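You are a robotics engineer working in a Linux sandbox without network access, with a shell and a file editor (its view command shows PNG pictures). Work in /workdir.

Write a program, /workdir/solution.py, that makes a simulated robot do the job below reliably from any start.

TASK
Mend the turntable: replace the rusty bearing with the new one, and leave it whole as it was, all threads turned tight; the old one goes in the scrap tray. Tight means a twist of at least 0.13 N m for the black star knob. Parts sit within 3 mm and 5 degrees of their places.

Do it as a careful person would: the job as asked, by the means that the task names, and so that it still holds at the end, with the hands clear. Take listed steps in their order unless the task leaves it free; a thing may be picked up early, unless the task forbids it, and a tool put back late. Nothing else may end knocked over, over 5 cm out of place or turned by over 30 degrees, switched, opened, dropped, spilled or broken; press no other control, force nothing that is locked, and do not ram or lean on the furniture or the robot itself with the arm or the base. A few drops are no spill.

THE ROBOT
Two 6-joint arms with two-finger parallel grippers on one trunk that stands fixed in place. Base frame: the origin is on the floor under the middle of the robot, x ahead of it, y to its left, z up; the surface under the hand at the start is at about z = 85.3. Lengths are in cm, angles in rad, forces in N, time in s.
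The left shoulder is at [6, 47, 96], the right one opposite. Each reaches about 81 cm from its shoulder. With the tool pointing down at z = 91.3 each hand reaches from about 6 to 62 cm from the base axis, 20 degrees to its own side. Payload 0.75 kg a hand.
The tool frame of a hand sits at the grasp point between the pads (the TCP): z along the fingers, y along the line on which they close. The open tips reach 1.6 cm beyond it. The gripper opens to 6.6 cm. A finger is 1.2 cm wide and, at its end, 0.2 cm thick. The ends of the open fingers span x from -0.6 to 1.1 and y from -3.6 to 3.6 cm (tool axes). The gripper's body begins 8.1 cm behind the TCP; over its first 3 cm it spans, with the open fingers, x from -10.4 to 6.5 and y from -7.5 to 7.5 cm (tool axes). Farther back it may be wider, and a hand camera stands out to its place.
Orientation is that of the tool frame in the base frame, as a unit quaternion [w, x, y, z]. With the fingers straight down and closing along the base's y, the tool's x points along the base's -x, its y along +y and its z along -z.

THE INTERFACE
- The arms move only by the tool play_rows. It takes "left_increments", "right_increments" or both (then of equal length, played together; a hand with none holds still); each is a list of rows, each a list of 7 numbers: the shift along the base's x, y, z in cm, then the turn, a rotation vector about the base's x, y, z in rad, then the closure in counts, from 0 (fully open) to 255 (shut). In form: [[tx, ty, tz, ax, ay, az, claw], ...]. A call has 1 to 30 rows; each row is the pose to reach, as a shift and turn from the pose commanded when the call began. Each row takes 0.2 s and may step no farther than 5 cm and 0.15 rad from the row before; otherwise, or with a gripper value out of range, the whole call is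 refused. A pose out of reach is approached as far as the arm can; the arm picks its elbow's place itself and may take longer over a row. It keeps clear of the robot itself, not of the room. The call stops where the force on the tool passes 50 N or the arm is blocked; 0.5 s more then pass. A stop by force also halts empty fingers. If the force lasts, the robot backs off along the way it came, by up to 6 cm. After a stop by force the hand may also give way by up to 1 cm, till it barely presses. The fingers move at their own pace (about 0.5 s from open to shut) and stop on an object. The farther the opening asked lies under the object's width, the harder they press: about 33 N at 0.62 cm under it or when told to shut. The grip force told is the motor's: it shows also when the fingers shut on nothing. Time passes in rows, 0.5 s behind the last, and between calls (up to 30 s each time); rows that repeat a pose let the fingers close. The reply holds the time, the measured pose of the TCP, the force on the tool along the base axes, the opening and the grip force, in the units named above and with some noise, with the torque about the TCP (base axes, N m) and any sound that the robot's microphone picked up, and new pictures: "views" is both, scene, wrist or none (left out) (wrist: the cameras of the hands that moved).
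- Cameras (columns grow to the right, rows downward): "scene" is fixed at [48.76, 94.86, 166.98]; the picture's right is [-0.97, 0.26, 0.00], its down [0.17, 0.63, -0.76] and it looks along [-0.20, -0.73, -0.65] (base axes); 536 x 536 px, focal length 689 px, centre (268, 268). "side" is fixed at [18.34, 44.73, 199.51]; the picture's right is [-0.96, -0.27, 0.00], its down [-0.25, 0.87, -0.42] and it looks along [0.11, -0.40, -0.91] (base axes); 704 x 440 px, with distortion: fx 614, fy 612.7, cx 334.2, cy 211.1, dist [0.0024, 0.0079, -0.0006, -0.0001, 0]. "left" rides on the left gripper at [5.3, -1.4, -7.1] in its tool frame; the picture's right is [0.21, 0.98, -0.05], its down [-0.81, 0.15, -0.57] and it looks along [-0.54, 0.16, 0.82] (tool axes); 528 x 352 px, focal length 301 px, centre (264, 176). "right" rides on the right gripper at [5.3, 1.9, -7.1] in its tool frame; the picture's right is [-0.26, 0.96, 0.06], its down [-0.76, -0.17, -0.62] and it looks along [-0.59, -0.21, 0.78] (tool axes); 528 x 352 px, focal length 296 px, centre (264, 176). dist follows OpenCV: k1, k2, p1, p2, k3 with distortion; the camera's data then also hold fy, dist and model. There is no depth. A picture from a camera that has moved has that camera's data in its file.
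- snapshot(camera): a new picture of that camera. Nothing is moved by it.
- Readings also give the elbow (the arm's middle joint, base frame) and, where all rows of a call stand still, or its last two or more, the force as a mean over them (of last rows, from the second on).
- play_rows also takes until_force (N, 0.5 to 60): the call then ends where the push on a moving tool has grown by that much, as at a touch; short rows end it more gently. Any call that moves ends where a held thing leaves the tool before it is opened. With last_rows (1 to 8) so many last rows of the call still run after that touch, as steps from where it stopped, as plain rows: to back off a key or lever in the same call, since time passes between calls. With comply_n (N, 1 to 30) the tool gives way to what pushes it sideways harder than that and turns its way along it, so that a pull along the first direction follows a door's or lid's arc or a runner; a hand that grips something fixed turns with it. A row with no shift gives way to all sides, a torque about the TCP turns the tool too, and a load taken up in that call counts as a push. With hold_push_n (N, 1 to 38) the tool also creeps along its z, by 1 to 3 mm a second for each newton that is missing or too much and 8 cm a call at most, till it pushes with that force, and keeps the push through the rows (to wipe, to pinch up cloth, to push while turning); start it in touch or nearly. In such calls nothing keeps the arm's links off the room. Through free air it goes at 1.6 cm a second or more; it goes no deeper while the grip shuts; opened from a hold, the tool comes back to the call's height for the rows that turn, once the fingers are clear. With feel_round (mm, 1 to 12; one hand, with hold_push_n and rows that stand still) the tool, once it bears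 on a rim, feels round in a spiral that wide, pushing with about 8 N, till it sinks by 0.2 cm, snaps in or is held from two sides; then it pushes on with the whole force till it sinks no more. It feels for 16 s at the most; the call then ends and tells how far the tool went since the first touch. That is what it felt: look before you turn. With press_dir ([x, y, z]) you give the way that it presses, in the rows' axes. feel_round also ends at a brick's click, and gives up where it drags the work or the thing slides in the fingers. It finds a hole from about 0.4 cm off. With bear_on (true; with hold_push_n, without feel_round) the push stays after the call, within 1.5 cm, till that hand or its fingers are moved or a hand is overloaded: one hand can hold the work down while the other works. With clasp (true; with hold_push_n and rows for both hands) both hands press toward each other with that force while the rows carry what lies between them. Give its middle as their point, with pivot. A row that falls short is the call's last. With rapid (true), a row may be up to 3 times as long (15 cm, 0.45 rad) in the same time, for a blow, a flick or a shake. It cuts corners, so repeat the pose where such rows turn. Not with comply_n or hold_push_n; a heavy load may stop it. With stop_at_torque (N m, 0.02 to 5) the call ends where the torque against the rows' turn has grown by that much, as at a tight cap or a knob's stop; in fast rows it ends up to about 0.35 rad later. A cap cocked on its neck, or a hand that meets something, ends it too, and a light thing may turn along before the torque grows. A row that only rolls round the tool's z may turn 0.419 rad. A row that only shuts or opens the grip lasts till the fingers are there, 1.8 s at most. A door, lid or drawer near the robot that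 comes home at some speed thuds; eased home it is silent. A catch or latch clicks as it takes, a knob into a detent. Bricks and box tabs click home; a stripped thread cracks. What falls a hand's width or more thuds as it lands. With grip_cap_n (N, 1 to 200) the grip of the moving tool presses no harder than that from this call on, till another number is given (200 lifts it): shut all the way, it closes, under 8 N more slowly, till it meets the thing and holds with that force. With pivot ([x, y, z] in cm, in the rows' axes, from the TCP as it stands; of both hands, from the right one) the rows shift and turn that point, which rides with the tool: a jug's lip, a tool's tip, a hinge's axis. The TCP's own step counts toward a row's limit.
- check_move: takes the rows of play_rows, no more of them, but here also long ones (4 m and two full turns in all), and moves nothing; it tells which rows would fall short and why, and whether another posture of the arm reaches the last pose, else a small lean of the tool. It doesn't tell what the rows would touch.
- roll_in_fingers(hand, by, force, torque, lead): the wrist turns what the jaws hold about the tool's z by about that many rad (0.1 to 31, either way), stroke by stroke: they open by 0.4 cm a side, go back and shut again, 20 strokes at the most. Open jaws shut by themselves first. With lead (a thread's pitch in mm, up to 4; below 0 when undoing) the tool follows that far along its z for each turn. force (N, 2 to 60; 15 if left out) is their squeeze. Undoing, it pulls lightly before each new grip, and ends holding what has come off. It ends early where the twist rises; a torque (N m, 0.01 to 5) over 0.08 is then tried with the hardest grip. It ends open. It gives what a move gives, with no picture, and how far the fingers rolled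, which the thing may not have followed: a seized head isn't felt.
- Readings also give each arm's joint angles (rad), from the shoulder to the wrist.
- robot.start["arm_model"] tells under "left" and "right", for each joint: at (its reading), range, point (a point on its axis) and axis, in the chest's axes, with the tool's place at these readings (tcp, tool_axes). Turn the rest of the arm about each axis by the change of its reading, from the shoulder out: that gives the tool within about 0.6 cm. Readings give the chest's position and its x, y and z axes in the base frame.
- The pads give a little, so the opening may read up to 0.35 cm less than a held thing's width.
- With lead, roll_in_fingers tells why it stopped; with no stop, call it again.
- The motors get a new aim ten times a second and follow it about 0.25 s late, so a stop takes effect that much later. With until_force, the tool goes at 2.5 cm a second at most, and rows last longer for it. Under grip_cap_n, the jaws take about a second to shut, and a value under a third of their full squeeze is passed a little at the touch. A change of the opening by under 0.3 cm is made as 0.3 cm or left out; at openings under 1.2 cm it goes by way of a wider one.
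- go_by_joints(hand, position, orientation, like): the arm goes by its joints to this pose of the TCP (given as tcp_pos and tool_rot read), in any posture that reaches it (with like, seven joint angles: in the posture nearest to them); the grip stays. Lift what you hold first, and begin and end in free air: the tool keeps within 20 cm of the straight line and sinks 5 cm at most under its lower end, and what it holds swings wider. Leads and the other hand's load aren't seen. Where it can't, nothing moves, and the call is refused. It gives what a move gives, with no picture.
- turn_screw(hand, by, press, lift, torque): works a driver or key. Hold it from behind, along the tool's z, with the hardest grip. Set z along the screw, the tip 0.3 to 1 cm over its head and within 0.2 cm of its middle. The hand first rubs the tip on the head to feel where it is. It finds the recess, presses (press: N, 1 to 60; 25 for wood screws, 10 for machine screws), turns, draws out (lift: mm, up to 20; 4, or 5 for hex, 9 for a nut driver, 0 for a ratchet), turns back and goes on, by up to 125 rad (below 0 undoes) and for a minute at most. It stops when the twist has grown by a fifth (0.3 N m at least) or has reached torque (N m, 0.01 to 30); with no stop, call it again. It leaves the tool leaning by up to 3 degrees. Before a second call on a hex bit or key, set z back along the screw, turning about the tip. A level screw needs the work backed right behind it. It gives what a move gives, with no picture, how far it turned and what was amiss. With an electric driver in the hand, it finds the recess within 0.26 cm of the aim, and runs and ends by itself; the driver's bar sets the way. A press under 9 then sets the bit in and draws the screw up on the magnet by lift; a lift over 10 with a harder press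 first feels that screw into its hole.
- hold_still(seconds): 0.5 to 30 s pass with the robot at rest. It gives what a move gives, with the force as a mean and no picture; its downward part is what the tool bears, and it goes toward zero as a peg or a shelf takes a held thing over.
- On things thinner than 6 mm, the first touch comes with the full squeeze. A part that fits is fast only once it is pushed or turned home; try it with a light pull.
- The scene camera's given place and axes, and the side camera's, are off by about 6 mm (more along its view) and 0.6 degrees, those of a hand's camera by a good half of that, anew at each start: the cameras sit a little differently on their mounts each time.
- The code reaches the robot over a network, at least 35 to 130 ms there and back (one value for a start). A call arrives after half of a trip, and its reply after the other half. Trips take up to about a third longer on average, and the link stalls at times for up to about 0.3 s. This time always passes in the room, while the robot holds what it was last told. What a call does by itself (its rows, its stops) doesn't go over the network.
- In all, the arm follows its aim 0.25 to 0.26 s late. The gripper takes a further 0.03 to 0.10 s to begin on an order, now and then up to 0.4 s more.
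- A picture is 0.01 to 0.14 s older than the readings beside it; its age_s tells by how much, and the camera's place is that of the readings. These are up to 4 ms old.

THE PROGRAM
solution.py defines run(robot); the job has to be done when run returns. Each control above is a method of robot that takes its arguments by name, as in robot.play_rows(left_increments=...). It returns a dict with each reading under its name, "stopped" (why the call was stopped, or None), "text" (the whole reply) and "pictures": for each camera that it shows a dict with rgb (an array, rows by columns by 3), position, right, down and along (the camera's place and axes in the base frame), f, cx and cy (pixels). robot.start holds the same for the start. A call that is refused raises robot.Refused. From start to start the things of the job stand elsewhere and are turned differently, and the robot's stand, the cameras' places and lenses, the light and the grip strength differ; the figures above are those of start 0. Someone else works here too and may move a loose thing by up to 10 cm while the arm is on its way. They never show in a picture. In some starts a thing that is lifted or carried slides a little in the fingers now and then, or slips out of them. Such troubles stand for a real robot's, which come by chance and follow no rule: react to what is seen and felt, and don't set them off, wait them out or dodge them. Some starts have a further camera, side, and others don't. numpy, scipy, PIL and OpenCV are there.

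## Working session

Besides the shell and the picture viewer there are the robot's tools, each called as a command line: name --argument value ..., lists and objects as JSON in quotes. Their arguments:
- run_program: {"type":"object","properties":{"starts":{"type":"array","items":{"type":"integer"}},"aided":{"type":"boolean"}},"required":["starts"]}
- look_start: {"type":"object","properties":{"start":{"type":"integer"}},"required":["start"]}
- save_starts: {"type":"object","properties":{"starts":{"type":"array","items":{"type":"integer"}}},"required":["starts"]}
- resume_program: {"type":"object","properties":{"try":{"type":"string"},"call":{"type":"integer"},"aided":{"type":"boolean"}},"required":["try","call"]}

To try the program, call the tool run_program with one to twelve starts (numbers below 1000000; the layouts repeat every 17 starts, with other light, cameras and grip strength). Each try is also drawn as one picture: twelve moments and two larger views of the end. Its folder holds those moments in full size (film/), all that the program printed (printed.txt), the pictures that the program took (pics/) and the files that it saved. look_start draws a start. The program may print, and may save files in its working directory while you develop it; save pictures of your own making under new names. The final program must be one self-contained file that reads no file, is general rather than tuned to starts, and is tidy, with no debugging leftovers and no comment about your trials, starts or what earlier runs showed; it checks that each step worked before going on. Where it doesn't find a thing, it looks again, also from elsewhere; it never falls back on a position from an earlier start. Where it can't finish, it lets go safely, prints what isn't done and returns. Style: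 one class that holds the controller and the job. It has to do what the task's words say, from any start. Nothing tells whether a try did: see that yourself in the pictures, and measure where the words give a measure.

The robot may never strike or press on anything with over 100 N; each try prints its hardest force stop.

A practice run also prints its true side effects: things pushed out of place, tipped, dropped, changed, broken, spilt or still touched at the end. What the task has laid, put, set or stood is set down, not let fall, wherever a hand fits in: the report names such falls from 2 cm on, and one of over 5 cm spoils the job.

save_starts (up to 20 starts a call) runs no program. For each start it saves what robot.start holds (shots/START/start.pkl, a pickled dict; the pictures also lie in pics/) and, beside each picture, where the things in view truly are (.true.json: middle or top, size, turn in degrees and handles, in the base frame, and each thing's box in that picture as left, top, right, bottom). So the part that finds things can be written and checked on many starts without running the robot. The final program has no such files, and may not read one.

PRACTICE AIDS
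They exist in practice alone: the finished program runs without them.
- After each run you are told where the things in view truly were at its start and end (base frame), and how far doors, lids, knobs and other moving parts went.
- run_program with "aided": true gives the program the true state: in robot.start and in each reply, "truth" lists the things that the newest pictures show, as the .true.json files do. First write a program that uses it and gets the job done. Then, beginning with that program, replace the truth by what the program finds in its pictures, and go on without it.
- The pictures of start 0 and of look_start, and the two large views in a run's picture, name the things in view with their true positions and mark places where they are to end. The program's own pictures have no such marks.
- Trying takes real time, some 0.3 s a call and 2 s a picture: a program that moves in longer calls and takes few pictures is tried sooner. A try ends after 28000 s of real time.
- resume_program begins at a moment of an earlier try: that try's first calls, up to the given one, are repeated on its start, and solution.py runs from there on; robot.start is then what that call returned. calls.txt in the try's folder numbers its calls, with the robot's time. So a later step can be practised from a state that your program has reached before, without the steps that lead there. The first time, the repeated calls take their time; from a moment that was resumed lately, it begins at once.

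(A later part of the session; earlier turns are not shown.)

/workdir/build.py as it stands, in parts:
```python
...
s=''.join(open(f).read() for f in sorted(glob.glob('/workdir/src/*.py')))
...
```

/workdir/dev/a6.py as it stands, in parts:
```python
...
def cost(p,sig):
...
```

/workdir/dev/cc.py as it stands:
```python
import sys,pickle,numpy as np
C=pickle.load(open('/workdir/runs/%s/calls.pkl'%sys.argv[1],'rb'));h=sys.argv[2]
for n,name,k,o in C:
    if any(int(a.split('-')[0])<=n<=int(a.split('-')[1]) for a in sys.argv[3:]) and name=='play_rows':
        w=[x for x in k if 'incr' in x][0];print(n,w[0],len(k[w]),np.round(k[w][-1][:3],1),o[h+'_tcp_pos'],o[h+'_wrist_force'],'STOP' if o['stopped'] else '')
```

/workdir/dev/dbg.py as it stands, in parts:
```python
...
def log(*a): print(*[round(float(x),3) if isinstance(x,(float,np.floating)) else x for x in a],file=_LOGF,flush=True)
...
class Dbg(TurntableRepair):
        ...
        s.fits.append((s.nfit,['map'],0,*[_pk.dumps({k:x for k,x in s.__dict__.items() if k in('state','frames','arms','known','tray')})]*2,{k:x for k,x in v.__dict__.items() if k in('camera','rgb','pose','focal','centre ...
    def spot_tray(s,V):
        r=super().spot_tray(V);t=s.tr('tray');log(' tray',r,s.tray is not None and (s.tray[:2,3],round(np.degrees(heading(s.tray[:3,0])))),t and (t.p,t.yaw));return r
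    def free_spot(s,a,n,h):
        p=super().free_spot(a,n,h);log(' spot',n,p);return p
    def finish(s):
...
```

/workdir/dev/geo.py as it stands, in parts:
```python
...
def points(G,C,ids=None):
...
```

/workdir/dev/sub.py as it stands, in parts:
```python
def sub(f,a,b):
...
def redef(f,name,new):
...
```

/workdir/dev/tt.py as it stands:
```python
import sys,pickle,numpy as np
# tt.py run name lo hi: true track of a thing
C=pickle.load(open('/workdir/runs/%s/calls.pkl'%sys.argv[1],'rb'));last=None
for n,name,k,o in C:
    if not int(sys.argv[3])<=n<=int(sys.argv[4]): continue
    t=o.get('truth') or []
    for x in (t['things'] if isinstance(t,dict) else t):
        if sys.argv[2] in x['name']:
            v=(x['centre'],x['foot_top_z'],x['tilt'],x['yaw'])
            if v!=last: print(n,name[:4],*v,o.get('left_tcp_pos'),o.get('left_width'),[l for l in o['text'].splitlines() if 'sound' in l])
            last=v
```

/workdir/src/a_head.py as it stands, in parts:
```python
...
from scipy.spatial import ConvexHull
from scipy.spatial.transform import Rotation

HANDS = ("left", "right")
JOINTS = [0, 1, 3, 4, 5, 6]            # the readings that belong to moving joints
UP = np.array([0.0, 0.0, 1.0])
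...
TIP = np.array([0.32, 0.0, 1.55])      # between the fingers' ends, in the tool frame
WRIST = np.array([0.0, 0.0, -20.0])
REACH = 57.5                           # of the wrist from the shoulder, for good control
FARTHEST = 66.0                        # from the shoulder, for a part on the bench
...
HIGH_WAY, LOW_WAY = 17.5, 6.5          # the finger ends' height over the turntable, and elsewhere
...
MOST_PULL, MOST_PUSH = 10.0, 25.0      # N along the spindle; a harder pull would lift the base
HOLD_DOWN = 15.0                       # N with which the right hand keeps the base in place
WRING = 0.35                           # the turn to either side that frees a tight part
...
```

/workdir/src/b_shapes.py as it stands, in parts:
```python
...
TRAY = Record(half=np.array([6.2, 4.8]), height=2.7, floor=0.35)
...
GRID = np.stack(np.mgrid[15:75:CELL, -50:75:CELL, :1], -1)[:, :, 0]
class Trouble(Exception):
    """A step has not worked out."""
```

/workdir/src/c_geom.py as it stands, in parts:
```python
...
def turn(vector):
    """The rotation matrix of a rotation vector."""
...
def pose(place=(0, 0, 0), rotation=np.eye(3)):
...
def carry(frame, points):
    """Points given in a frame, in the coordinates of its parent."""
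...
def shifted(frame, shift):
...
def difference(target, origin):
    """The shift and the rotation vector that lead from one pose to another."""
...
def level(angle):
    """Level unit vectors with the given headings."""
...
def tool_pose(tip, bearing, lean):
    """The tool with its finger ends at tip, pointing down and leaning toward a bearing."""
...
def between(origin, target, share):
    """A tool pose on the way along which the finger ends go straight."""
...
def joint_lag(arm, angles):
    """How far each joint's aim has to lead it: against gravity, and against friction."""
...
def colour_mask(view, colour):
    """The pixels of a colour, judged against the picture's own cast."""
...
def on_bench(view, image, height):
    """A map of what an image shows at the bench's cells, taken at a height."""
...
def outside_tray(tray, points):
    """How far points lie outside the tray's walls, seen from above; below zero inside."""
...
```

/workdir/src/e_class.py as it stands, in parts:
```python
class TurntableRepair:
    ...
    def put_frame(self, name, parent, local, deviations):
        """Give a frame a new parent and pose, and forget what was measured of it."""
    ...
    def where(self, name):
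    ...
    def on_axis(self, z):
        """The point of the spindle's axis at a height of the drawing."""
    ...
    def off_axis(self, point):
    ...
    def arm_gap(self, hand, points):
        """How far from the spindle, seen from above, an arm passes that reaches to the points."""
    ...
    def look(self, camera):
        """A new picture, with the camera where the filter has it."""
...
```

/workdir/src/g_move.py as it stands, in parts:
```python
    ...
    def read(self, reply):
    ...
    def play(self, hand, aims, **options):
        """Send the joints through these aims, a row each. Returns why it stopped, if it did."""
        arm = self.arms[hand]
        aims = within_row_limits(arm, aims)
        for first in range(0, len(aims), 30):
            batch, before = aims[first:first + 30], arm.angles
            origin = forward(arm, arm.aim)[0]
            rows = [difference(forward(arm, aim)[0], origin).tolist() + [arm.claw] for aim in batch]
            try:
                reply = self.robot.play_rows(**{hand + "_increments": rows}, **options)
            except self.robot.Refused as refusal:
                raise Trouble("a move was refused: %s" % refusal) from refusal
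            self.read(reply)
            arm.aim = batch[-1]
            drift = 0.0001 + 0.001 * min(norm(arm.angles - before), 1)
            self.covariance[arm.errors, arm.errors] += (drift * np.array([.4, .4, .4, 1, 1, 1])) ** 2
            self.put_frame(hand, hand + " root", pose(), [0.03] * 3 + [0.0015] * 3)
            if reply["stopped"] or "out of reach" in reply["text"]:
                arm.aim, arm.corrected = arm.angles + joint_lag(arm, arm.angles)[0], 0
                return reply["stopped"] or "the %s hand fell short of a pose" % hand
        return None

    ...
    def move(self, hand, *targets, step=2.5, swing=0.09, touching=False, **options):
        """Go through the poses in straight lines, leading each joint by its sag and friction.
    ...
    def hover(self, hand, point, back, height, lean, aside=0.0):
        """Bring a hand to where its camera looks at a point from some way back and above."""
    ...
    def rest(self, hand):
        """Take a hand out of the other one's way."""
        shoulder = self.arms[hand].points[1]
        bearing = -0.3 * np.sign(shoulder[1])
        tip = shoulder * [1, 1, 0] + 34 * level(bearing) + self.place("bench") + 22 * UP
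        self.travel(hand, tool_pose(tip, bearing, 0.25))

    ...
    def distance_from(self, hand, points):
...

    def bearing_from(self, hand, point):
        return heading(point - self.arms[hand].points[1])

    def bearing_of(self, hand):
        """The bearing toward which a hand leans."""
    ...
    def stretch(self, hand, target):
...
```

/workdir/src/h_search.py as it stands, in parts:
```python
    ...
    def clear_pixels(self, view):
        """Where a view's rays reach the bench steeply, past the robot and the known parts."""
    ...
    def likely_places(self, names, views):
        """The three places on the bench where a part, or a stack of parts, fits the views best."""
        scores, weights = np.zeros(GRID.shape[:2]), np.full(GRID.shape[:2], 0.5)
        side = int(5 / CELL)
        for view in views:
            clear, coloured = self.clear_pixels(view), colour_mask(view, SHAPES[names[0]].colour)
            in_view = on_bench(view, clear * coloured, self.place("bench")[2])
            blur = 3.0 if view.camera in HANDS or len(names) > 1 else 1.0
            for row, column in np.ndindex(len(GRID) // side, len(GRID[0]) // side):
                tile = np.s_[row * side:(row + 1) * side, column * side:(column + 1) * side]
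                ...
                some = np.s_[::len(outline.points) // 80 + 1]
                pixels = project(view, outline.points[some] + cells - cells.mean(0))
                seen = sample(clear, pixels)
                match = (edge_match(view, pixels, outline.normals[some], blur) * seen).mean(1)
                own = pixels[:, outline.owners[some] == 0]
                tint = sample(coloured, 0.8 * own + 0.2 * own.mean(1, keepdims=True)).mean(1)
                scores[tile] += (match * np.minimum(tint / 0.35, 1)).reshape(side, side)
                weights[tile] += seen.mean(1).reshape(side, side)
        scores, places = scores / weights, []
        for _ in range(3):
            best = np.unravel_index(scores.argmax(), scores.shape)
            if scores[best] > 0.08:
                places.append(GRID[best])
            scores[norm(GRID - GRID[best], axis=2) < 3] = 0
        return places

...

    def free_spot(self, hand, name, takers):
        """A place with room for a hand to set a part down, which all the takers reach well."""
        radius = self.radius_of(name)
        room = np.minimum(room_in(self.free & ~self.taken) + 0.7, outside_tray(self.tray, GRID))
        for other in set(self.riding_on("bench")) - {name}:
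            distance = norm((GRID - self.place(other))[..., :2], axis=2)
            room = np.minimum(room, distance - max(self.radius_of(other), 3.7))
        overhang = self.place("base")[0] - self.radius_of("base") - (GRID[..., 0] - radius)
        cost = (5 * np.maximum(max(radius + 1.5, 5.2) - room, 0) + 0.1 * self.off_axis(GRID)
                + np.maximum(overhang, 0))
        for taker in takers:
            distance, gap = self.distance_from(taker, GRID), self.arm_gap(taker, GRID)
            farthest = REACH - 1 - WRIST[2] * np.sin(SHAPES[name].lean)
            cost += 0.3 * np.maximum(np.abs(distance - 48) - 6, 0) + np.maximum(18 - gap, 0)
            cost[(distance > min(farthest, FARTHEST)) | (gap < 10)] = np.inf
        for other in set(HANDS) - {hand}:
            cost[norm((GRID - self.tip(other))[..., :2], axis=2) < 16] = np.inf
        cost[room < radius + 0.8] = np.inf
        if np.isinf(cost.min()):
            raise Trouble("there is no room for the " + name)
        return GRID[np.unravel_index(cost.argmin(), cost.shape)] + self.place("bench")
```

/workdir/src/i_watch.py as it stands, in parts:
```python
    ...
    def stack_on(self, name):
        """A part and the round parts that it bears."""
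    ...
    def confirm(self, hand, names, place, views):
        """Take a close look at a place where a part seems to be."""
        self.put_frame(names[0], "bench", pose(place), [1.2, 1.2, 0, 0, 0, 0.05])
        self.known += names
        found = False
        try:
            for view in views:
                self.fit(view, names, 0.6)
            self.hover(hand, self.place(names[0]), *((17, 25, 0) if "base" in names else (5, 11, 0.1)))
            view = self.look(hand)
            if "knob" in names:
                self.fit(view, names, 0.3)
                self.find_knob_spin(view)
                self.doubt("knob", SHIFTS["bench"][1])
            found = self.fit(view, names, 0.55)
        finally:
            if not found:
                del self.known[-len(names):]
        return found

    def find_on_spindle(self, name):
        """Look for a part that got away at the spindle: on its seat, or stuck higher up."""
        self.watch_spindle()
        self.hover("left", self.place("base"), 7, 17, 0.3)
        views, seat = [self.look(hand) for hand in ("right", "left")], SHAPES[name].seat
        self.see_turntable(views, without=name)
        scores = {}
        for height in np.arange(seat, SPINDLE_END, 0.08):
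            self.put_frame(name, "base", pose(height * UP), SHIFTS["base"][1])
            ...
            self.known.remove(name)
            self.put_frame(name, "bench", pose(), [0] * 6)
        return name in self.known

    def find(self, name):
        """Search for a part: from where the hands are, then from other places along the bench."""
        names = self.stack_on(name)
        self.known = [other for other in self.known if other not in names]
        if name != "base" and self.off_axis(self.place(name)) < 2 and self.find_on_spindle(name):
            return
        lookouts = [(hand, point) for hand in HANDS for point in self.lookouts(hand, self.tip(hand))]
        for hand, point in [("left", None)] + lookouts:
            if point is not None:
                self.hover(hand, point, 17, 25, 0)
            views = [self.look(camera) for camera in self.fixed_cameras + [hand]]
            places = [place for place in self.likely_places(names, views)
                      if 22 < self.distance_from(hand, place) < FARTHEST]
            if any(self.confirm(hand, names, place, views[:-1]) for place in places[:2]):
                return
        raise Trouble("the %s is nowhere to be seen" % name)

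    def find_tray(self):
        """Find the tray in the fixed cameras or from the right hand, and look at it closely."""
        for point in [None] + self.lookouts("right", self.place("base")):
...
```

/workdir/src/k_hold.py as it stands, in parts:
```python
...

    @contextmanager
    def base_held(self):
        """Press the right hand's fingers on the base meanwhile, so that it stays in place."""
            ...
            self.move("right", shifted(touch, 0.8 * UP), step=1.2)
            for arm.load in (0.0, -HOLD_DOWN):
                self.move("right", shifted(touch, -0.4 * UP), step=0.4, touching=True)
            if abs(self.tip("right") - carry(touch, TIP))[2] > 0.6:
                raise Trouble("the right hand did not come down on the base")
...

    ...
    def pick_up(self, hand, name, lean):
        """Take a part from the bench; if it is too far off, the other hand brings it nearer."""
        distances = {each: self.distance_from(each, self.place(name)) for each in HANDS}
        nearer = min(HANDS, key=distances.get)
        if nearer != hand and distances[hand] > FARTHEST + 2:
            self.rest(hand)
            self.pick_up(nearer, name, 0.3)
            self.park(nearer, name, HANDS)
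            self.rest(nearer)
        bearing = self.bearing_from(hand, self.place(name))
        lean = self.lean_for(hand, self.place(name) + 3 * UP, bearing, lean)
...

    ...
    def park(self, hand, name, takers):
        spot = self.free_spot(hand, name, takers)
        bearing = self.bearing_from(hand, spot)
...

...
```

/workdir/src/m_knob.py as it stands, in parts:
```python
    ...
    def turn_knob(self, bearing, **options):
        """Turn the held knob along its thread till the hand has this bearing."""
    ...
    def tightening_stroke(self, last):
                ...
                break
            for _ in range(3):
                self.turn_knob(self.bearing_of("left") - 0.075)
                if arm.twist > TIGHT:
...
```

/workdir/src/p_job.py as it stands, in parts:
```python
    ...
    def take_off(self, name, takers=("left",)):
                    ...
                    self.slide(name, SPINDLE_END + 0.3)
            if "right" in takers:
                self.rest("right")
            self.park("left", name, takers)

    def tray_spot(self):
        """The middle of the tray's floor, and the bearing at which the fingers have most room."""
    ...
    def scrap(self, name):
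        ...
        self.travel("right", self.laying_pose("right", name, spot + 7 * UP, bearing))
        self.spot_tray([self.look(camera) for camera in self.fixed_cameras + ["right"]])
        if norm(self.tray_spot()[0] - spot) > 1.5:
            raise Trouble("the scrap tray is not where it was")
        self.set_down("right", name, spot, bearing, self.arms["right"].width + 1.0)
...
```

```bash
cd /workdir && cat > /tmp/e.py <<'E'
exec(open('/workdir/dev/sub.py').read())
sub('src/g_move.py','''                arm.aim, arm.corrected = arm.angles + joint_lag(arm, arm.angles)[0], 0
                return reply''','''                for each in self.arms.values() if reply["stopped"] else [arm]:
                    each.aim, each.corrected = each.angles + joint_lag(each, each.angles)[0], 0
                return reply''')
redef('src/g_move.py','travel','''
    def arm_line(self, hand, tool):
        """Points along an arm up to its gripper's body, seen from above."""
        return np.linspace(self.arms[hand].points[1], carry(tool, WRIST / 2), 8)[:, :2]

    def travel(self, hand, target, make_way=True):
        """Go up, across and down to a pose: high near the turntable and low away from it."""
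        origin, other, stations = self.where(hand), OTHER[hand], []
        for share in np.linspace(0, 1, int(norm(difference(target, origin)[:2]) / 5.5) + 2):
            station = between(origin, target, share)
            tip = carry(station, TIP)
            height = np.interp(self.arm_gap(hand, tip), [12, 20], [HIGH_WAY, LOW_WAY])
            station = shifted(station, UP * max((self.on_axis(height) - tip)[2], 0))
            excess = max(self.stretch(hand, station) - REACH - 1, 0)
            stations.append(shifted(station, -excess * level(self.bearing_from(hand, tip))))
        swept = np.vstack([self.arm_line(hand, station) for station in stations[1:]])
        if make_way and cdist(swept, self.arm_line(other, self.where(other))).min() < 20:
            self.rest(other)
        self.move(hand, *stations, target, step=3.0, swing=0.12)
''')
sub('src/g_move.py','self.travel(hand, tool_pose(tip, bearing, 0.25))','self.travel(hand, tool_pose(tip, bearing, 0.25), make_way=False)')
sub('src/a_head.py','from scipy.spatial.transform','from scipy.spatial.distance import cdist\nfrom scipy.spatial.transform')
sub('src/a_head.py','JOINTS = [0','OTHER = {"left": "right", "right": "left"}\nJOINTS = [0')
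sub('src/h_search.py','''        for other in set(HANDS) - {hand}:
            cost[norm((GRID - self.tip(other))[..., :2], axis=2) < 16] = np.inf
''','')
sub('src/h_search.py','''free_spot(self, hand, name, takers):
        """A place with room for a hand to set a part down, which all the takers reach well."""''','''free_spot(self, name, takers):
        """A place with room for a part and the fingers, which all the takers reach well."""''')
sub('src/k_hold.py','self.free_spot(hand, name, takers)','self.free_spot(name, takers)')
sub('dev/dbg.py','''def free_spot(s,a,n,h):
        p=super().free_spot(a,n,h)''','''def tray_is_there(s):
        r=super().tray_is_there();log(' there',r,s.ev[outside_tray(s.tray,GRID)<-1].clip(max=0).mean(),s.ev[outside_tray(s.tray,GRID)<-1].clip(min=0).mean());return r
    def red_map(s,V):
        s.ev=super().red_map(V);return s.ev
    def free_spot(s,n,h):
        p=super().free_spot(n,h)''')
sub('src/k_hold.py','''        distances = {each: self.distance_from(each, self.place(name)) for each in HANDS}
        nearer = min(HANDS, key=distances.get)
        if nearer != hand and distances[hand] > FARTHEST + 2:
            self.rest(hand)
            self.pick_up(nearer, name, 0.3)
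            self.park(nearer, name, HANDS)
            self.rest(nearer)
''','''        taker = self.hand_for(self.place(name), hand)
        if taker != hand:
            self.pick_up(taker, name, 0.3)
            self.park(taker, name, HANDS)
''')
sub('src/g_move.py','''    def bearing_from(self''','''    def hand_for(self, place, hand):
        """The given hand if it reaches a place on the bench, or else the nearer one."""
        if self.distance_from(hand, place) < FARTHEST + 2:
            return hand
        return min(HANDS, key=lambda each: self.distance_from(each, place))

    def bearing_from(self''')
sub('src/p_job.py','''            if "right" in takers:
                self.rest("right")
''','')
redef('src/h_search.py','spot_tray','''
    def red_map(self, views):
        """What the views show at the height of the tray's walls: 1 red, -1 not red, 0 unseen."""
        height = self.place("bench")[2] + 0.7 * TRAY.height
        red, seen = 0, 0
        for view in views:
            clear = self.clear_pixels(view) * (3 if view.camera in HANDS else 1)
            red = red + on_bench(view, clear * colour_mask(view, "red"), height)
            seen = seen + on_bench(view, clear, height)
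        return (2 * red - seen) / np.maximum(seen, 1)

    def spot_tray(self, views):
        """Lay the tray's rectangle on what the views show red. Returns how well it fits (0..1)."""
        evidence, patch, best = self.red_map(views), GRID[:81, :81] - GRID[40, 40], 0.0
        for angle in np.radians(np.arange(0, 180, 4)):
            outside = outside_tray(pose(rotation=turn(UP * angle)), patch)
            inside, border = outside < 0, np.abs(outside - 1.25) < 0.75
            score = cv2.filter2D(evidence, -1, inside / inside.sum() - border / border.sum()) / 2
            if score.max() > best:
                cell = np.unravel_index(score.argmax(), score.shape)
                best, tray = score.max(), pose(GRID[cell], turn(UP * angle))
        if best > 0.3:
            self.tray = tray
        return best
''')
sub('src/i_watch.py','''    def find_tray(self):''','''    def tray_is_there(self):
        """Whether the cameras show next to nothing but red where the tray should be."""
        evidence = self.red_map([self.look(camera) for camera in self.fixed_cameras + ["right"]])
        return evidence[outside_tray(self.tray, GRID) < -1].clip(max=0).mean() > -0.15

    def find_tray(self):''')
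sub('src/p_job.py','''        self.spot_tray([self.look(camera) for camera in self.fixed_cameras + ["right"]])
        if norm(self.tray_spot()[0] - spot) > 1.5:
''','''        if not self.tray_is_there():
''')
redef('src/i_watch.py','find','''
    def find(self, name):
        """Search for a part: where it last was, then from other places along the bench."""
        names, last_place = self.stack_on(name), self.place(name) * [1, 1, 0]
        self.known = [other for other in self.known if other not in names]
        if name != "base" and self.off_axis(last_place) < 2 and self.find_on_spindle(name):
            return
        if self.confirm("left", names, last_place, []):
            return
        lookouts = [(hand, point) for hand in HANDS for point in self.lookouts(hand, self.tip(hand))]
        for hand, point in [("left", None)] + lookouts:
            if point is not None:
                self.hover(hand, point, 17, 25, 0)
            views = [self.look(camera) for camera in self.fixed_cameras + [hand]]
            if any(self.confirm(hand, names, place, views[:-1])
                   for place in self.likely_places(names, views)):
                return
        raise Trouble("the %s is nowhere to be seen" % name)
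''')
sub('src/i_watch.py','''        self.known += names
        found = False
''','''        hand, found = self.hand_for(place, hand), False
        if place[0] < GRID[0, 0, 0] or not 22 < self.distance_from(hand, place) < FARTHEST + 2:
            return False
        self.known += names
''')
sub('src/i_watch.py','''            self.put_frame(name, "bench", pose(), [0] * 6)
''','')
sub('src/h_search.py','''        scores, places = scores / weights, []
        for _ in range(3):
''','''        distance = np.minimum(*(self.distance_from(hand, GRID) for hand in HANDS))
        scores, places = scores / weights * (distance > 22) * (distance < FARTHEST + 2), []
        if self.tray is not None:
            scores[outside_tray(self.tray, GRID) < 1] /= 2
        for _ in range(2):
''')
sub('src/h_search.py','The three places','The two places')
sub('src/i_watch.py','if place[0] < GRID[0, 0, 0] or not 22 < self.distance_from(hand, place) < FARTHEST + 2:','if place[0] < GRID[0, 0, 0]:')
# pressing again after a stop
sub('src/k_hold.py','''    @contextmanager
''','''    def press_base(self):
        self.move("right", shifted(self.where("right"), -0.3 * UP), touching=True)

    @contextmanager
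''')
sub('src/k_hold.py','''            for arm.load in (0.0, -HOLD_DOWN):
                self.move("right", shifted(touch, -0.4 * UP), step=0.4, touching=True)
''','''            self.move("right", shifted(touch, -0.5 * UP), step=0.4, touching=True)
            arm.load = -HOLD_DOWN
            self.press_base()
''')
sub('src/a_head.py','HOLD_DOWN = 15.0','HOLD_DOWN = 13.0')
sub('src/m_knob.py','''            for _ in range(3):
                self.turn_knob(self.bearing_of("left") - 0.075)''','''            self.press_base()           # a stop makes both arms slack
            for _ in range(3):
                self.turn_knob(self.bearing_of("left") - 0.07)''')
E
python3 /tmp/e.py; python3 build.py dev/dbg.py dev/mvlog.py; sed -n '/def confirm/,/return found/p' src/i_watch.py
```

```text
1655 lines
    def confirm(self, hand, names, place, views):
        """Take a close look at a place where a part seems to be."""
        self.put_frame(names[0], "bench", pose(place), [1.2, 1.2, 0, 0, 0, 0.05])
        hand, found = self.hand_for(place, hand), False
        if place[0] < GRID[0, 0, 0]:
            return False
        self.known += names
        try:
            for view in views:
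                self.fit(view, names, 0.6)
            self.hover(hand, self.place(names[0]), *((17, 25, 0) if "base" in names else (5, 11, 0.1)))
            view = self.look(hand)
            if "knob" in names:
                self.fit(view, names, 0.3)
                self.find_knob_spin(view)
                self.doubt("knob", SHIFTS["bench"][1])
            found = self.fit(view, names, 0.55)
        finally:
            if not found:
                del self.known[-len(names):]
        return found
```

```bash
cd /workdir && wc -l src/* && ls dev runs | head -100
```

```text
   58 src/a_head.py
   53 src/b_shapes.py
  341 src/c_geom.py
  264 src/e_class.py
  163 src/g_move.py
  110 src/h_search.py
  131 src/i_watch.py
  185 src/k_hold.py
  113 src/m_knob.py
  149 src/p_job.py
    3 src/z_run.py
 1570 total
dev:
__pycache__
a1.py
a10.py
a11.py
a2.py
a3.py
a4.py
a5.py
a6.py
a7.py
a8.py
a9.py
ba.py
base.py
bm.py
cc.py
dbg.py
f1.py
f2.py
geo.py
kfit.py
kin.py
lib.py
mvlog.py
ov.py
stop.py
sub.py
t1.py
t2.py
t3.py
t4.py
tt.py
vis.py
vv.pkl
x1.py
x2.py
x3.py
x4.py
x5.py
x6.py
x7.py

runs:
002_start1
003_start0
004_start13
004_start2
004_start4
004_start5
004_start7
005_start0
005_start5
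006_start7
007_start7
008_start0
009_start0
010_start0
011_start0
012_start0
013_start0
014_start0
015_start0
016_start0
017_start1
017_start4
018_start1
018_start13
018_start4
018_start6
019_start20
019_start21
019_start22
019_start24
019_start25
019_start27
020_start22
021_start22
022_start24
022_start25
022_start30
022_start31
```

```bash
cd /workdir && cat src/a_head.py src/b_shapes.py src/c_geom.py
```

```text
"""Mend the turntable: swap its rusty bearing for the new one and put it together again.

The left hand takes the parts off the spindle and puts them back while the right hand's
camera watches from the side. One Kalman filter holds the places of all parts together with
the errors of the arms and cameras; it is fed with the edges that the pictures show.
Lengths are in cm, angles in rad.
"""
from contextlib import contextmanager, nullcontext
from types import SimpleNamespace as Record

import cv2
import numpy as np
from numpy.linalg import inv, norm
from scipy.spatial import ConvexHull
from scipy.spatial.distance import cdist
from scipy.spatial.transform import Rotation

HANDS = ("left", "right")
OTHER = {"left": "right", "right": "left"}
JOINTS = [0, 1, 3, 4, 5, 6]            # the readings that belong to moving joints
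UP = np.array([0.0, 0.0, 1.0])
BENCH_HEIGHT = 85.3                    # rough; measured in the pictures
OPEN_WIDTH = 6.6
TIP = np.array([0.32, 0.0, 1.55])      # between the fingers' ends, in the tool frame
WRIST = np.array([0.0, 0.0, -20.0])
REACH = 57.5                           # of the wrist from the shoulder, for good control
FARTHEST = 66.0                        # from the shoulder, for a part on the bench
LEAST_BEND = [-4, -4, 0.25, -4, 0.04, -4]      # keeps the elbow and the wrist from straightening
HIGH_WAY, LOW_WAY = 17.5, 6.5          # the finger ends' height over the turntable, and elsewhere

# A finger in the tool frame, y counted from its pad: its outline as the hand camera sees it,
# and its cross sections (z, half width, inner y, outer y).
FINGER_EDGES = [((1.42, 1.56, -1.53), (0.80, 0.215, 1.55), 20),
                ((0.72, -0.014, 1.55), (-0.08, -0.014, 1.55), 12),
                ((-0.16, -0.014, 1.55), (-1.635, 0.395, -2.53), 20)]
FINGER_SECTIONS = [(1.55, 0.48, 0.0, 0.22), (-3.5, 2.3, 0.5, 2.6), (-8.1, 2.9, 0.9, 3.6)]

# A joint rests off its aim by sag and friction, in rad per cm of the load's lever.
SAG = np.array([0, 0.34, 0.26, 0, 0.2, 0]) * 1e-3
FRICTION = np.array([0, 0.22, 0.19, 0, 0, 0]) * 1e-3
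IDLE_FRICTION = np.array([2.2, 0, 0, 3.0, 2.0, 3.0]) * 1e-3
STIFFNESS = np.array([43, 205, 400, 10, 55, 10]) * 100.0       # N cm per rad
MOST_CORRECTION = 1.6                  # a hand farther off its aim is touching something

MOST_PULL, MOST_PUSH = 10.0, 25.0      # N along the spindle; a harder pull would lift the base
HOLD_DOWN = 13.0                       # N with which the right hand keeps the base in place
WRING = 0.35                           # the turn to either side that frees a tight part
STROKE = np.pi / 3                     # the turn to either side that works the knob
MOST_STROKES, MOST_TRIES = 36, 7
KNOB_OPENING = 5.6
TIGHT = 0.4                            # N m as read: 0.13 and a margin for the joints' friction

# How far a part may have shifted and turned unseen, by what bears it: as a rule, and at times.
IN_HAND = np.outer([1, 3], [0.1, 0.03, 0.1, 0.01, 0.04, 0.01])
SHIFTS = {"bench": np.outer([1, 3, 8], [0.13, 0.13, 0.004, 0, 0, 0.03]),
          "base": np.outer([1, 4], [0.01, 0.01, 0.07, 0, 0, 0.05]),
          "left": IN_HAND, "right": IN_HAND}

# The parts are bodies of revolution with one common scale, which is measured; z counts from
# a part's foot. solids: (z0, z1, r0, r1); sides: the solids whose flanks show as edges;
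# rims: (r, z, kind); seat: the foot's height on the turntable; grip: where the fingers end;
# lean: how far the gripper has to lean to keep its body off the spindle's end.
EDGE, TOP, FOOT, HOLE, LINE = range(5)         # TOP and FOOT rims count only as part of the outline
BEARING = dict(
    solids=[(0, 1.55, 2.6, 2.6)], sides=[], seat=3.0, width=5.2, weight=1.4, lean=0.55,
    rims=[(2.58, 0.03, FOOT), (2.585, 1.57, EDGE), (0.61, 1.55, HOLE),
          (2.59, 0.53, EDGE), (2.59, 1.13, EDGE)])
SHAPES = {
    "base": Record(
        solids=[(0, 0.97, 7.5, 7.5), (0.97, 1.54, 7.4, 2.98), (1.54, 2.97, 2.98, 2.98),
                (3.0, 12.15, 0.595, 0.595), (12.15, 13.4, 0.37, 0.37)],
        sides=[0, 2, 3], colour="blue",
        rims=[(7.5, -0.04, FOOT), (7.49, 0.97, TOP), (2.98, 1.54, EDGE), (0.37, 13.4, TOP)]),
    "rusty bearing": Record(**BEARING, grip=0.4, colour="warm"),
    "new bearing": Record(**BEARING, grip=0.7, colour="grey"),
    "copper ring": Record(
        solids=[(0.05, 1.34, 2.18, 2.18)], sides=[0], colour="warm",
        seat=4.6, grip=0.45, width=4.4, weight=2.0, lean=0.5,
        rims=[(2.175, 0.06, FOOT), (2.16, 1.37, TOP), (0.61, 1.34, HOLE)]),
    "disc": Record(
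        solids=[(0, 0.76, 6.495, 6.495), (0.76, 2.52, 1.99, 1.99)], sides=[0, 1], colour="grey",
        seat=6.0, grip=1.35, width=4.0, weight=3.6, lean=0.42,
        rims=[(6.49, 0, EDGE), (6.45, 0.76, TOP), (1.97, 2.6, EDGE), (0.61, 2.52, HOLE),
              (3.5, 0.78, LINE), (4.5, 0.78, LINE), (5.5, 0.78, LINE)]),
    "cone": Record(
        solids=[(0.03, 0.97, 2.28, 2.28), (0.97, 2.11, 2.28, 1.44)], sides=[0, 1], colour="grey",
        seat=8.6, grip=0.38, width=4.6, weight=2.1, lean=0.42,
        rims=[(2.275, 0.02, FOOT), (2.29, 0.97, EDGE), (1.4, 2.17, TOP), (0.61, 2.11, HOLE)]),
    "collar": Record(
        solids=[(0.05, 1.34, 1.28, 1.28)], sides=[0], colour="warm",
        seat=10.8, grip=0.45, width=2.6, weight=0.5, lean=0.42,
        rims=[(1.28, 0.06, FOOT), (1.265, 1.37, TOP), (0.61, 1.34, HOLE)]),
    "knob": Record(
        solids=[(0, 1.33, 0.97, 0.97), (1.33, 2.59, 1.4, 1.4)], sides=[0], colour="dark",
        seat=12.35, grip=1.35, width=3.52, weight=0.2, lean=0.2, rims=[(0.97, 0, FOOT)]),
}
STAR = Record(z=(1.33, 2.59), radius=1.67, wave=0.275, lobes=6)    # the knob's head
STACK = ["rusty bearing", "copper ring", "disc", "cone", "collar", "knob"]
SPINDLE_END = 13.4
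THREAD_START = 13.1                    # where the knob's foot rests before it is turned
PITCH = 0.125
TRAY = Record(half=np.array([6.2, 4.8]), height=2.7, floor=0.35)

CELL = 0.25                            # the side of a cell in the bench's maps
GRID = np.stack(np.mgrid[15:75:CELL, -50:75:CELL, :1], -1)[:, :, 0]


class Trouble(Exception):
    """A step has not worked out."""


# ---------------------------------------------------------------- geometry

def turn(vector):
    """The rotation matrix of a rotation vector."""
    return cv2.Rodrigues(np.array(vector, float))[0]


def turn_vector(matrix):
    return Rotation.from_matrix(matrix).as_rotvec()


def pose(place=(0, 0, 0), rotation=np.eye(3)):
    result = np.eye(4)
    result[:3, :3], result[:3, 3] = rotation, place
    return result


def carry(frame, points):
    """Points given in a frame, in the coordinates of its parent."""
    return np.asarray(points, float) @ frame[:3, :3].T + frame[:3, 3]


def shifted(frame, shift):
    return pose(frame[:3, 3] + shift, frame[:3, :3])


def swung(frame, point, vector):
    """The frame turned about a point by a rotation vector."""
    return pose(point, turn(vector)) @ pose(-point) @ frame


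def difference(target, origin):
    """The shift and the rotation vector that lead from one pose to another."""
    return np.r_[target[:3, 3] - origin[:3, 3], turn_vector(target[:3, :3] @ origin[:3, :3].T)]


def unit(vectors):
    return vectors / (norm(vectors, axis=-1, keepdims=True) + 1e-12)


def heading(vector):
    return np.arctan2(vector[1], vector[0])


def level(angle):
    """Level unit vectors with the given headings."""
    return np.stack([np.cos(angle), np.sin(angle), np.zeros_like(angle)], -1)


def wrapped(angle, period=2 * np.pi):
    return (angle + period / 2) % period - period / 2


def tilt(frame):
    return np.arccos(np.clip(frame[2, 2], -1, 1))


def lean_of(tool):
    return np.pi - tilt(tool)


def tool_pose(tip, bearing, lean):
    """The tool with its finger ends at tip, pointing down and leaning toward a bearing."""
    rotation = turn(UP * bearing) @ turn([0, np.pi - lean, 0])
    return pose(tip - rotation @ TIP, rotation)


def between(origin, target, share):
    """A tool pose on the way along which the finger ends go straight."""
    tip = (1 - share) * carry(origin, TIP) + share * carry(target, TIP)
    rotation = turn(share * difference(target, origin)[3:]) @ origin[:3, :3]
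    return pose(tip - rotation @ TIP, rotation)


def forward(arm, angles):
    """The tool's pose at these joint angles, and each joint's twist (as columns)."""
    link, axes, points = np.eye(4), [], []
    for axis, point, angle in zip(arm.axes, arm.points, angles - arm.home):
        axes.append(link[:3, :3] @ axis)
        points.append(carry(link, point))
        rotation = turn(axis * angle)
        link = link @ pose(point - rotation @ point, rotation)
    return link @ arm.tool, np.hstack([np.cross(points, axes), axes]).T


def jacobian(tool, twists):
    return np.vstack([twists[:3] + np.cross(twists[3:].T, tool[:3, 3]).T, twists[3:]])


def inverse(arm, target, angles):
    """The joint angles near the given ones that bring the tool to the target."""
    weights = np.array([1, 1, 1, 20, 20, 20.0])
    for _ in range(40):
        tool, twists = forward(arm, angles)
        miss = difference(target, tool) * weights
        if norm(miss) < 1e-3:
            break
        slope = jacobian(tool, twists) * weights[:, None]
        step = np.linalg.solve(slope.T @ slope + 0.05 * np.eye(6), slope.T @ miss)
        angles = angles + step * min(1, 0.3 / np.abs(step).max())
    return angles


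def joint_lag(arm, angles):
    """How far each joint's aim has to lead it: against gravity, and against friction."""
    lever = jacobian(*forward(arm, angles))[2]
    return (SAG + arm.load / STIFFNESS) * lever, FRICTION * np.abs(lever) + IDLE_FRICTION


def within_row_limits(arm, aims):
    """The joint aims, with more put in wherever one row can't make the step."""
    result = []
    for before, after in zip([arm.aim] + aims, aims):
        way = difference(forward(arm, after)[0], forward(arm, before)[0])
        count = int(max(norm(way[:3]) / 4.0, norm(way[3:]) / 0.135)) + 1
        result += list(np.linspace(before, after, count + 1)[1:])
    return result


def box_corners(xs, ys, zs):
    return np.array([[x, y, z] for x in xs for y in ys for z in zs], float)


def hand_hulls(width):
    """Convex pieces of a hand in its tool frame; the two fingers come first."""
    finger = np.vstack([box_corners((TIP[0] - half, TIP[0] + half), (inner, outer), [z])
                        for z, half, inner, outer in FINGER_SECTIONS]) + [0, width / 2, 0]
    return [finger, finger * [1, -1, 1], box_corners((-4, 4.5), (-7.5, 7.5), (-8, -13)),
            box_corners((-11, 6.5), (-3, 3), (-8, -14)), box_corners((-4, 4), (-4, 4), (-12, -24))]


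def star_radius(angle):
    return STAR.radius + STAR.wave * np.cos(STAR.lobes * angle)


def shape_edges(name, eye):
    """Points, tangents and is-a-line flags on a part's edges as seen from eye (its frame)."""
    shape, points, tangents, lines = SHAPES[name], [], [], []

    def add(point, tangent, keep, line=False):
        points.append(point[keep])
        tangents.append(tangent[keep])
        lines.append(np.full(keep.sum(), line))

    def add_rim(rim, kind):
        tangent = unit(np.roll(rim, -1, 0) - np.roll(rim, 1, 0))
        flank_seen = (np.cross(tangent, UP) * (eye - rim)).sum(1) > 0
        face_seen = (eye[2] > rim[0, 2]) == (kind == TOP)
        add(rim, tangent, (flank_seen != face_seen) | (kind not in (TOP, FOOT)), kind == LINE)
        return flank_seen

    for radius, z, kind in shape.rims:
        angles = np.linspace(0, 2 * np.pi, int(24 + 12 * radius), endpoint=False)
        if kind not in (LINE, HOLE) or eye[2] - z > 0.25 * norm(eye[:2]):
            add_rim(radius * level(angles) + z * UP, kind)
    if name == "knob":
        angles = np.linspace(0, 2 * np.pi, 96, endpoint=False)
        star = star_radius(angles)[:, None] * level(angles)
        add_rim(star + STAR.z[0] * UP, FOOT)
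        seen = add_rim(star + STAR.z[1] * UP, TOP)
        grazed = (seen != np.roll(seen, 1)) & (star_radius(angles) > STAR.radius)
        for z in np.linspace(*STAR.z, 8)[1:-1]:
            add((star + np.roll(star, 1, 0)) / 2 + z * UP, np.tile(UP, (len(star), 1)), grazed)
    for z0, z1, r0, r1 in (shape.solids[index] for index in shape.sides):
        slope = (r1 - r0) / (z1 - z0)
        grazing = (r0 + slope * (eye[2] - z0)) / (norm(eye[:2]) + 1e-9)
        rise = np.linspace(0.2, z1 - z0 - 0.2, int(3 + 3 * (z1 - z0)))[:, None]
        for side in (-1, 1) if abs(grazing) < 1 else ():
            outward = level(heading(eye) + side * np.arccos(grazing))
            along = np.tile(slope * outward + UP, (len(rise), 1))
            add(r0 * outward + z0 * UP + rise * along, along, np.ones(len(rise), bool))
    return np.vstack(points), np.vstack(tangents), np.concatenate(lines)


def behind_shape(name, points, eye, skin=0.03):
    """Which points a part, shrunk by skin, hides from eye (all in the part's frame)."""
    rays = eye - points
    rise = np.where(np.abs(rays[:, 2]) < 1e-6, 1e-6, rays[:, 2])
    hidden = np.zeros(len(points), bool)

    def stretch(z0, z1):
        ends = (np.array([[z0 + skin / 3], [z1 - skin / 3]]) - points[:, 2]) / rise
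        return np.maximum(ends.min(0), 0), np.minimum(ends.max(0), 1)

    flat_ray, flat_point = rays[:, :2], points[:, :2]
    for z0, z1, r0, r1 in SHAPES[name].solids:
        near, far = stretch(z0, z1)
        slope = (r1 - r0) / (z1 - z0)
        radius, growth = r0 - skin + slope * (points[:, 2] - z0), slope * rise
        a = (flat_ray ** 2).sum(1) - growth ** 2
        b = (flat_ray * flat_point).sum(1) - radius * growth
        c = (flat_point ** 2).sum(1) - radius ** 2
        middle = np.clip(-b / np.where(np.abs(a) < 1e-9, 1e-9, a), near, far)
        least = np.min([(a * t + 2 * b) * t + c for t in (near, middle, far)], 0)
        hidden |= (far > near) & (least < 0)
    if name == "knob":
        near, far = stretch(*STAR.z)
        length = norm(flat_ray, axis=1) + 1e-9
        middle = -(flat_ray * flat_point).sum(1) / length ** 2
        near, far = np.maximum(near, middle - 2 / length), np.minimum(far, middle + 2 / length)
        for share in np.linspace(0, 1, 12):
            spot = flat_point + (near + share * (far - near))[:, None] * flat_ray
            hidden |= (far > near) & (norm(spot, axis=1) < star_radius(heading(spot.T)) - skin)
    return hidden


def behind_hull(corners, points, eye, margin):
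    """Which points the convex hull of the corners, grown by a margin, hides from eye."""
    planes = ConvexHull(corners).equations
    height = points @ planes[:, :3].T + planes[:, 3] - margin
    climb = (eye - points) @ planes[:, :3].T + 1e-12
    crossing = -height / climb
    enters = np.where(climb < 0, crossing, 0).max(1)
    leaves = np.where(climb > 0, crossing, 1).min(1)
    return np.maximum(enters, 0) < np.minimum(leaves, 1)


# ---------------------------------------------------------------- pictures

def camera_pose(picture):
    axes = np.array([picture["right"], picture["down"], picture["along"]], float).T
    return pose(picture["position"], Rotation.from_matrix(axes).as_matrix())


def make_view(camera, picture):
    """A picture with its lens data and a copy in which dark tones are spread out."""
    rgb = np.asarray(picture["rgb"], np.uint8)
    tones = cv2.GaussianBlur(16 * np.sqrt(rgb.astype(np.float32) + 8), (0, 0), 0.7)
    return Record(camera=camera, rgb=rgb, tones=tones, pose=camera_pose(picture), grain={},
                  clear=None,
                  focal=np.array([picture["f"], picture.get("fy", picture["f"])]),
                  centre=np.array([picture["cx"], picture["cy"]]) - 0.5,
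                  distortion=picture.get("dist"))


def project(view, points):
    local = (points - view.pose[:3, 3]) @ view.pose[:3, :3]
    flat = local[..., :2] / np.maximum(local[..., 2:], 0.01)
    if view.distortion is not None:
        k1, k2, p1, p2, k3 = view.distortion
        x, y = np.moveaxis(np.clip(flat, -1, 1), -1, 0)
        square = x * x + y * y
        radial = square * (k1 + square * (k2 + square * k3))
        flat = flat + np.stack([x * radial + 2 * p1 * x * y + p2 * (square + 2 * x * x),
                                y * radial + 2 * p2 * x * y + p1 * (square + 2 * y * y)], -1)
    return flat * view.focal + view.centre


def in_picture(view, pixels, border=4):
    rows, columns = view.rgb.shape[:2]
    return ((pixels >= border) & (pixels < [columns - border, rows - border])).all(-1)


def sample(image, pixels):
    """The image's values at a 2-D array of pixel positions; zero outside."""
    return cv2.remap(image, np.clip(pixels, -9, 9999).astype(np.float32), None, cv2.INTER_LINEAR)


def colour_mask(view, colour):
    """The pixels of a colour, judged against the picture's own cast."""
    logs = np.log(cv2.GaussianBlur(view.rgb.astype(np.float32) + 8, (0, 0), 1.0))
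    tints = logs - logs[..., 1:2]
    red, _, blue = np.moveaxis(tints - np.clip(np.median(tints, (0, 1)), -0.2, 0.2), -1, 0)
    masks = {"blue": blue - red > 0.4, "warm": red - blue > 0.35, "red": red > 0.45,
             "grey": np.abs(red - blue) < 0.3,
             "dark": logs[..., 1] < np.percentile(logs[..., 1], 75) - 0.55}
    return masks[colour].astype(np.float32)


def on_bench(view, image, height):
    """A map of what an image shows at the bench's cells, taken at a height."""
    return sample(image, project(view, GRID + height * UP))


def room_in(mask):
    """Each cell's distance from the nearest cell outside the mask."""
    return cv2.distanceTransform(np.pad(mask, 1).astype(np.uint8), cv2.DIST_L2, 5)[1:-1, 1:-1] * CELL


def outside_tray(tray, points):
    """How far points lie outside the tray's walls, seen from above; below zero inside."""
    return (np.abs(carry(inv(tray), points)[..., :2]) - TRAY.half).max(-1)


def edge_match(view, pixels, normals, blur):
    """How well the picture's edges run like the model's, for rows of trial positions (-1..1)."""
    if blur not in view.grain:
        smooth = cv2.GaussianBlur(view.tones, (0, 0), min(blur, 1.2))
        dx, dy = cv2.Sobel(smooth, -1, 1, 0) / 8, cv2.Sobel(smooth, -1, 0, 1) / 8
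        xx, xy, yy = (dx * dx).sum(2), (dx * dy).sum(2), (dy * dy).sum(2)
        grain = np.dstack([xx - yy, 2 * xy]) / (xx + yy + 25)[..., None]
        view.grain[blur] = cv2.GaussianBlur(grain, (0, 0), blur)
    doubled = np.c_[normals[:, 0] ** 2 - normals[:, 1] ** 2, 2 * normals[:, 0] * normals[:, 1]]
    return np.einsum("tpk,pk->tp", sample(view.grain[blur], pixels), doubled.astype(np.float32))


def find_edges(view, outline, reach):
    """Offsets and strengths of the three best edges along each outline point's normal."""
    steps = np.arange(-reach - 2, reach + 2.01, 0.5)
    rays = outline.pixels[:, None] + steps[:, None] * outline.normals[:, None]
    sideways = (outline.normals[:, ::-1] * [-1, 1])[:, None]
    tones = sum(sample(view.tones, rays + side * sideways) for side in (-1.2, 0, 1.2)) / 3
    change = tones[:, 4:-2] - tones[:, 2:-4]
    shade = change.mean(2)
    strength = np.sqrt(shade ** 2 + 1.5 * ((change - shade[..., None]) ** 2).sum(2))
    light = np.pad(tones.mean(2), ((0, 0), (4, 4)), "edge")
    before, middle = np.maximum(light[:, :-14], light[:, 4:-10]), light[:, 7:-7]
    after = np.maximum(light[:, 10:-4], light[:, 14:])
    strength = np.where(outline.lines[:, None], (before + after) / 2 - middle, strength)
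    valid = (np.minimum(before, after) > middle) | ~outline.lines[:, None]
    valid &= in_picture(view, rays[:, 3:-3])
    low, peak, high = strength[:, :-2], strength[:, 1:-1], strength[:, 2:]
    offsets = steps[4:-4] + 0.25 * (high - low) / np.maximum(2 * peak - low - high, 1e-6)
    peak = peak * ((peak >= low) & (peak > high) & valid[:, 1:-1])
    best = np.argsort(-peak, 1)[:, :3]
    peak, offsets = np.take_along_axis(peak, best, 1), np.take_along_axis(offsets, best, 1)
    peak = peak * ((peak > 2) & (peak > 0.35 * peak[:, :1]))
    return np.where(peak > 0, offsets, 99), peak


def align_roughly(view, outline, spread, random):
    """The likely state, in units of its uncertainty, that lays the outline on the picture.

    spread holds each point's pixel motion per unit; the search is an annealed random one.
    """
    some = np.linspace(0, len(spread) - 1, min(len(spread), 200)).astype(int)
    motion = spread[some].reshape(2 * len(some), -1)
    _, sizes, modes = np.linalg.svd(motion / np.sqrt(len(some)), full_matrices=False)
    modes, sizes = modes[sizes > 0.7], sizes[sizes > 0.7]
    if not len(sizes) or sizes[0] < 1.5:
        return np.zeros(spread.shape[2])
    trials = random.normal(0, 1.5, (int(np.clip(600 * sizes[0], 2000, 15000)), len(sizes)))
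    for blur, keep in ((3.0, 200), (3.0, 100), (1.5, 50), (1.5, 20), (1.0, 1)):
        pixels = outline.pixels[some] + (trials @ (modes @ motion.T)).reshape(len(trials), -1, 2)
        score = edge_match(view, pixels, outline.normals[some], blur).mean(1)
        best = trials[np.argsort(0.002 * (trials ** 2).sum(1) - score)[:keep]]
        trials = np.repeat(best, 4000 // keep, 0)
        trials += random.normal(size=trials.shape) * np.minimum(0.7, 0.7 * blur / sizes)
    return best[0] @ modes
```

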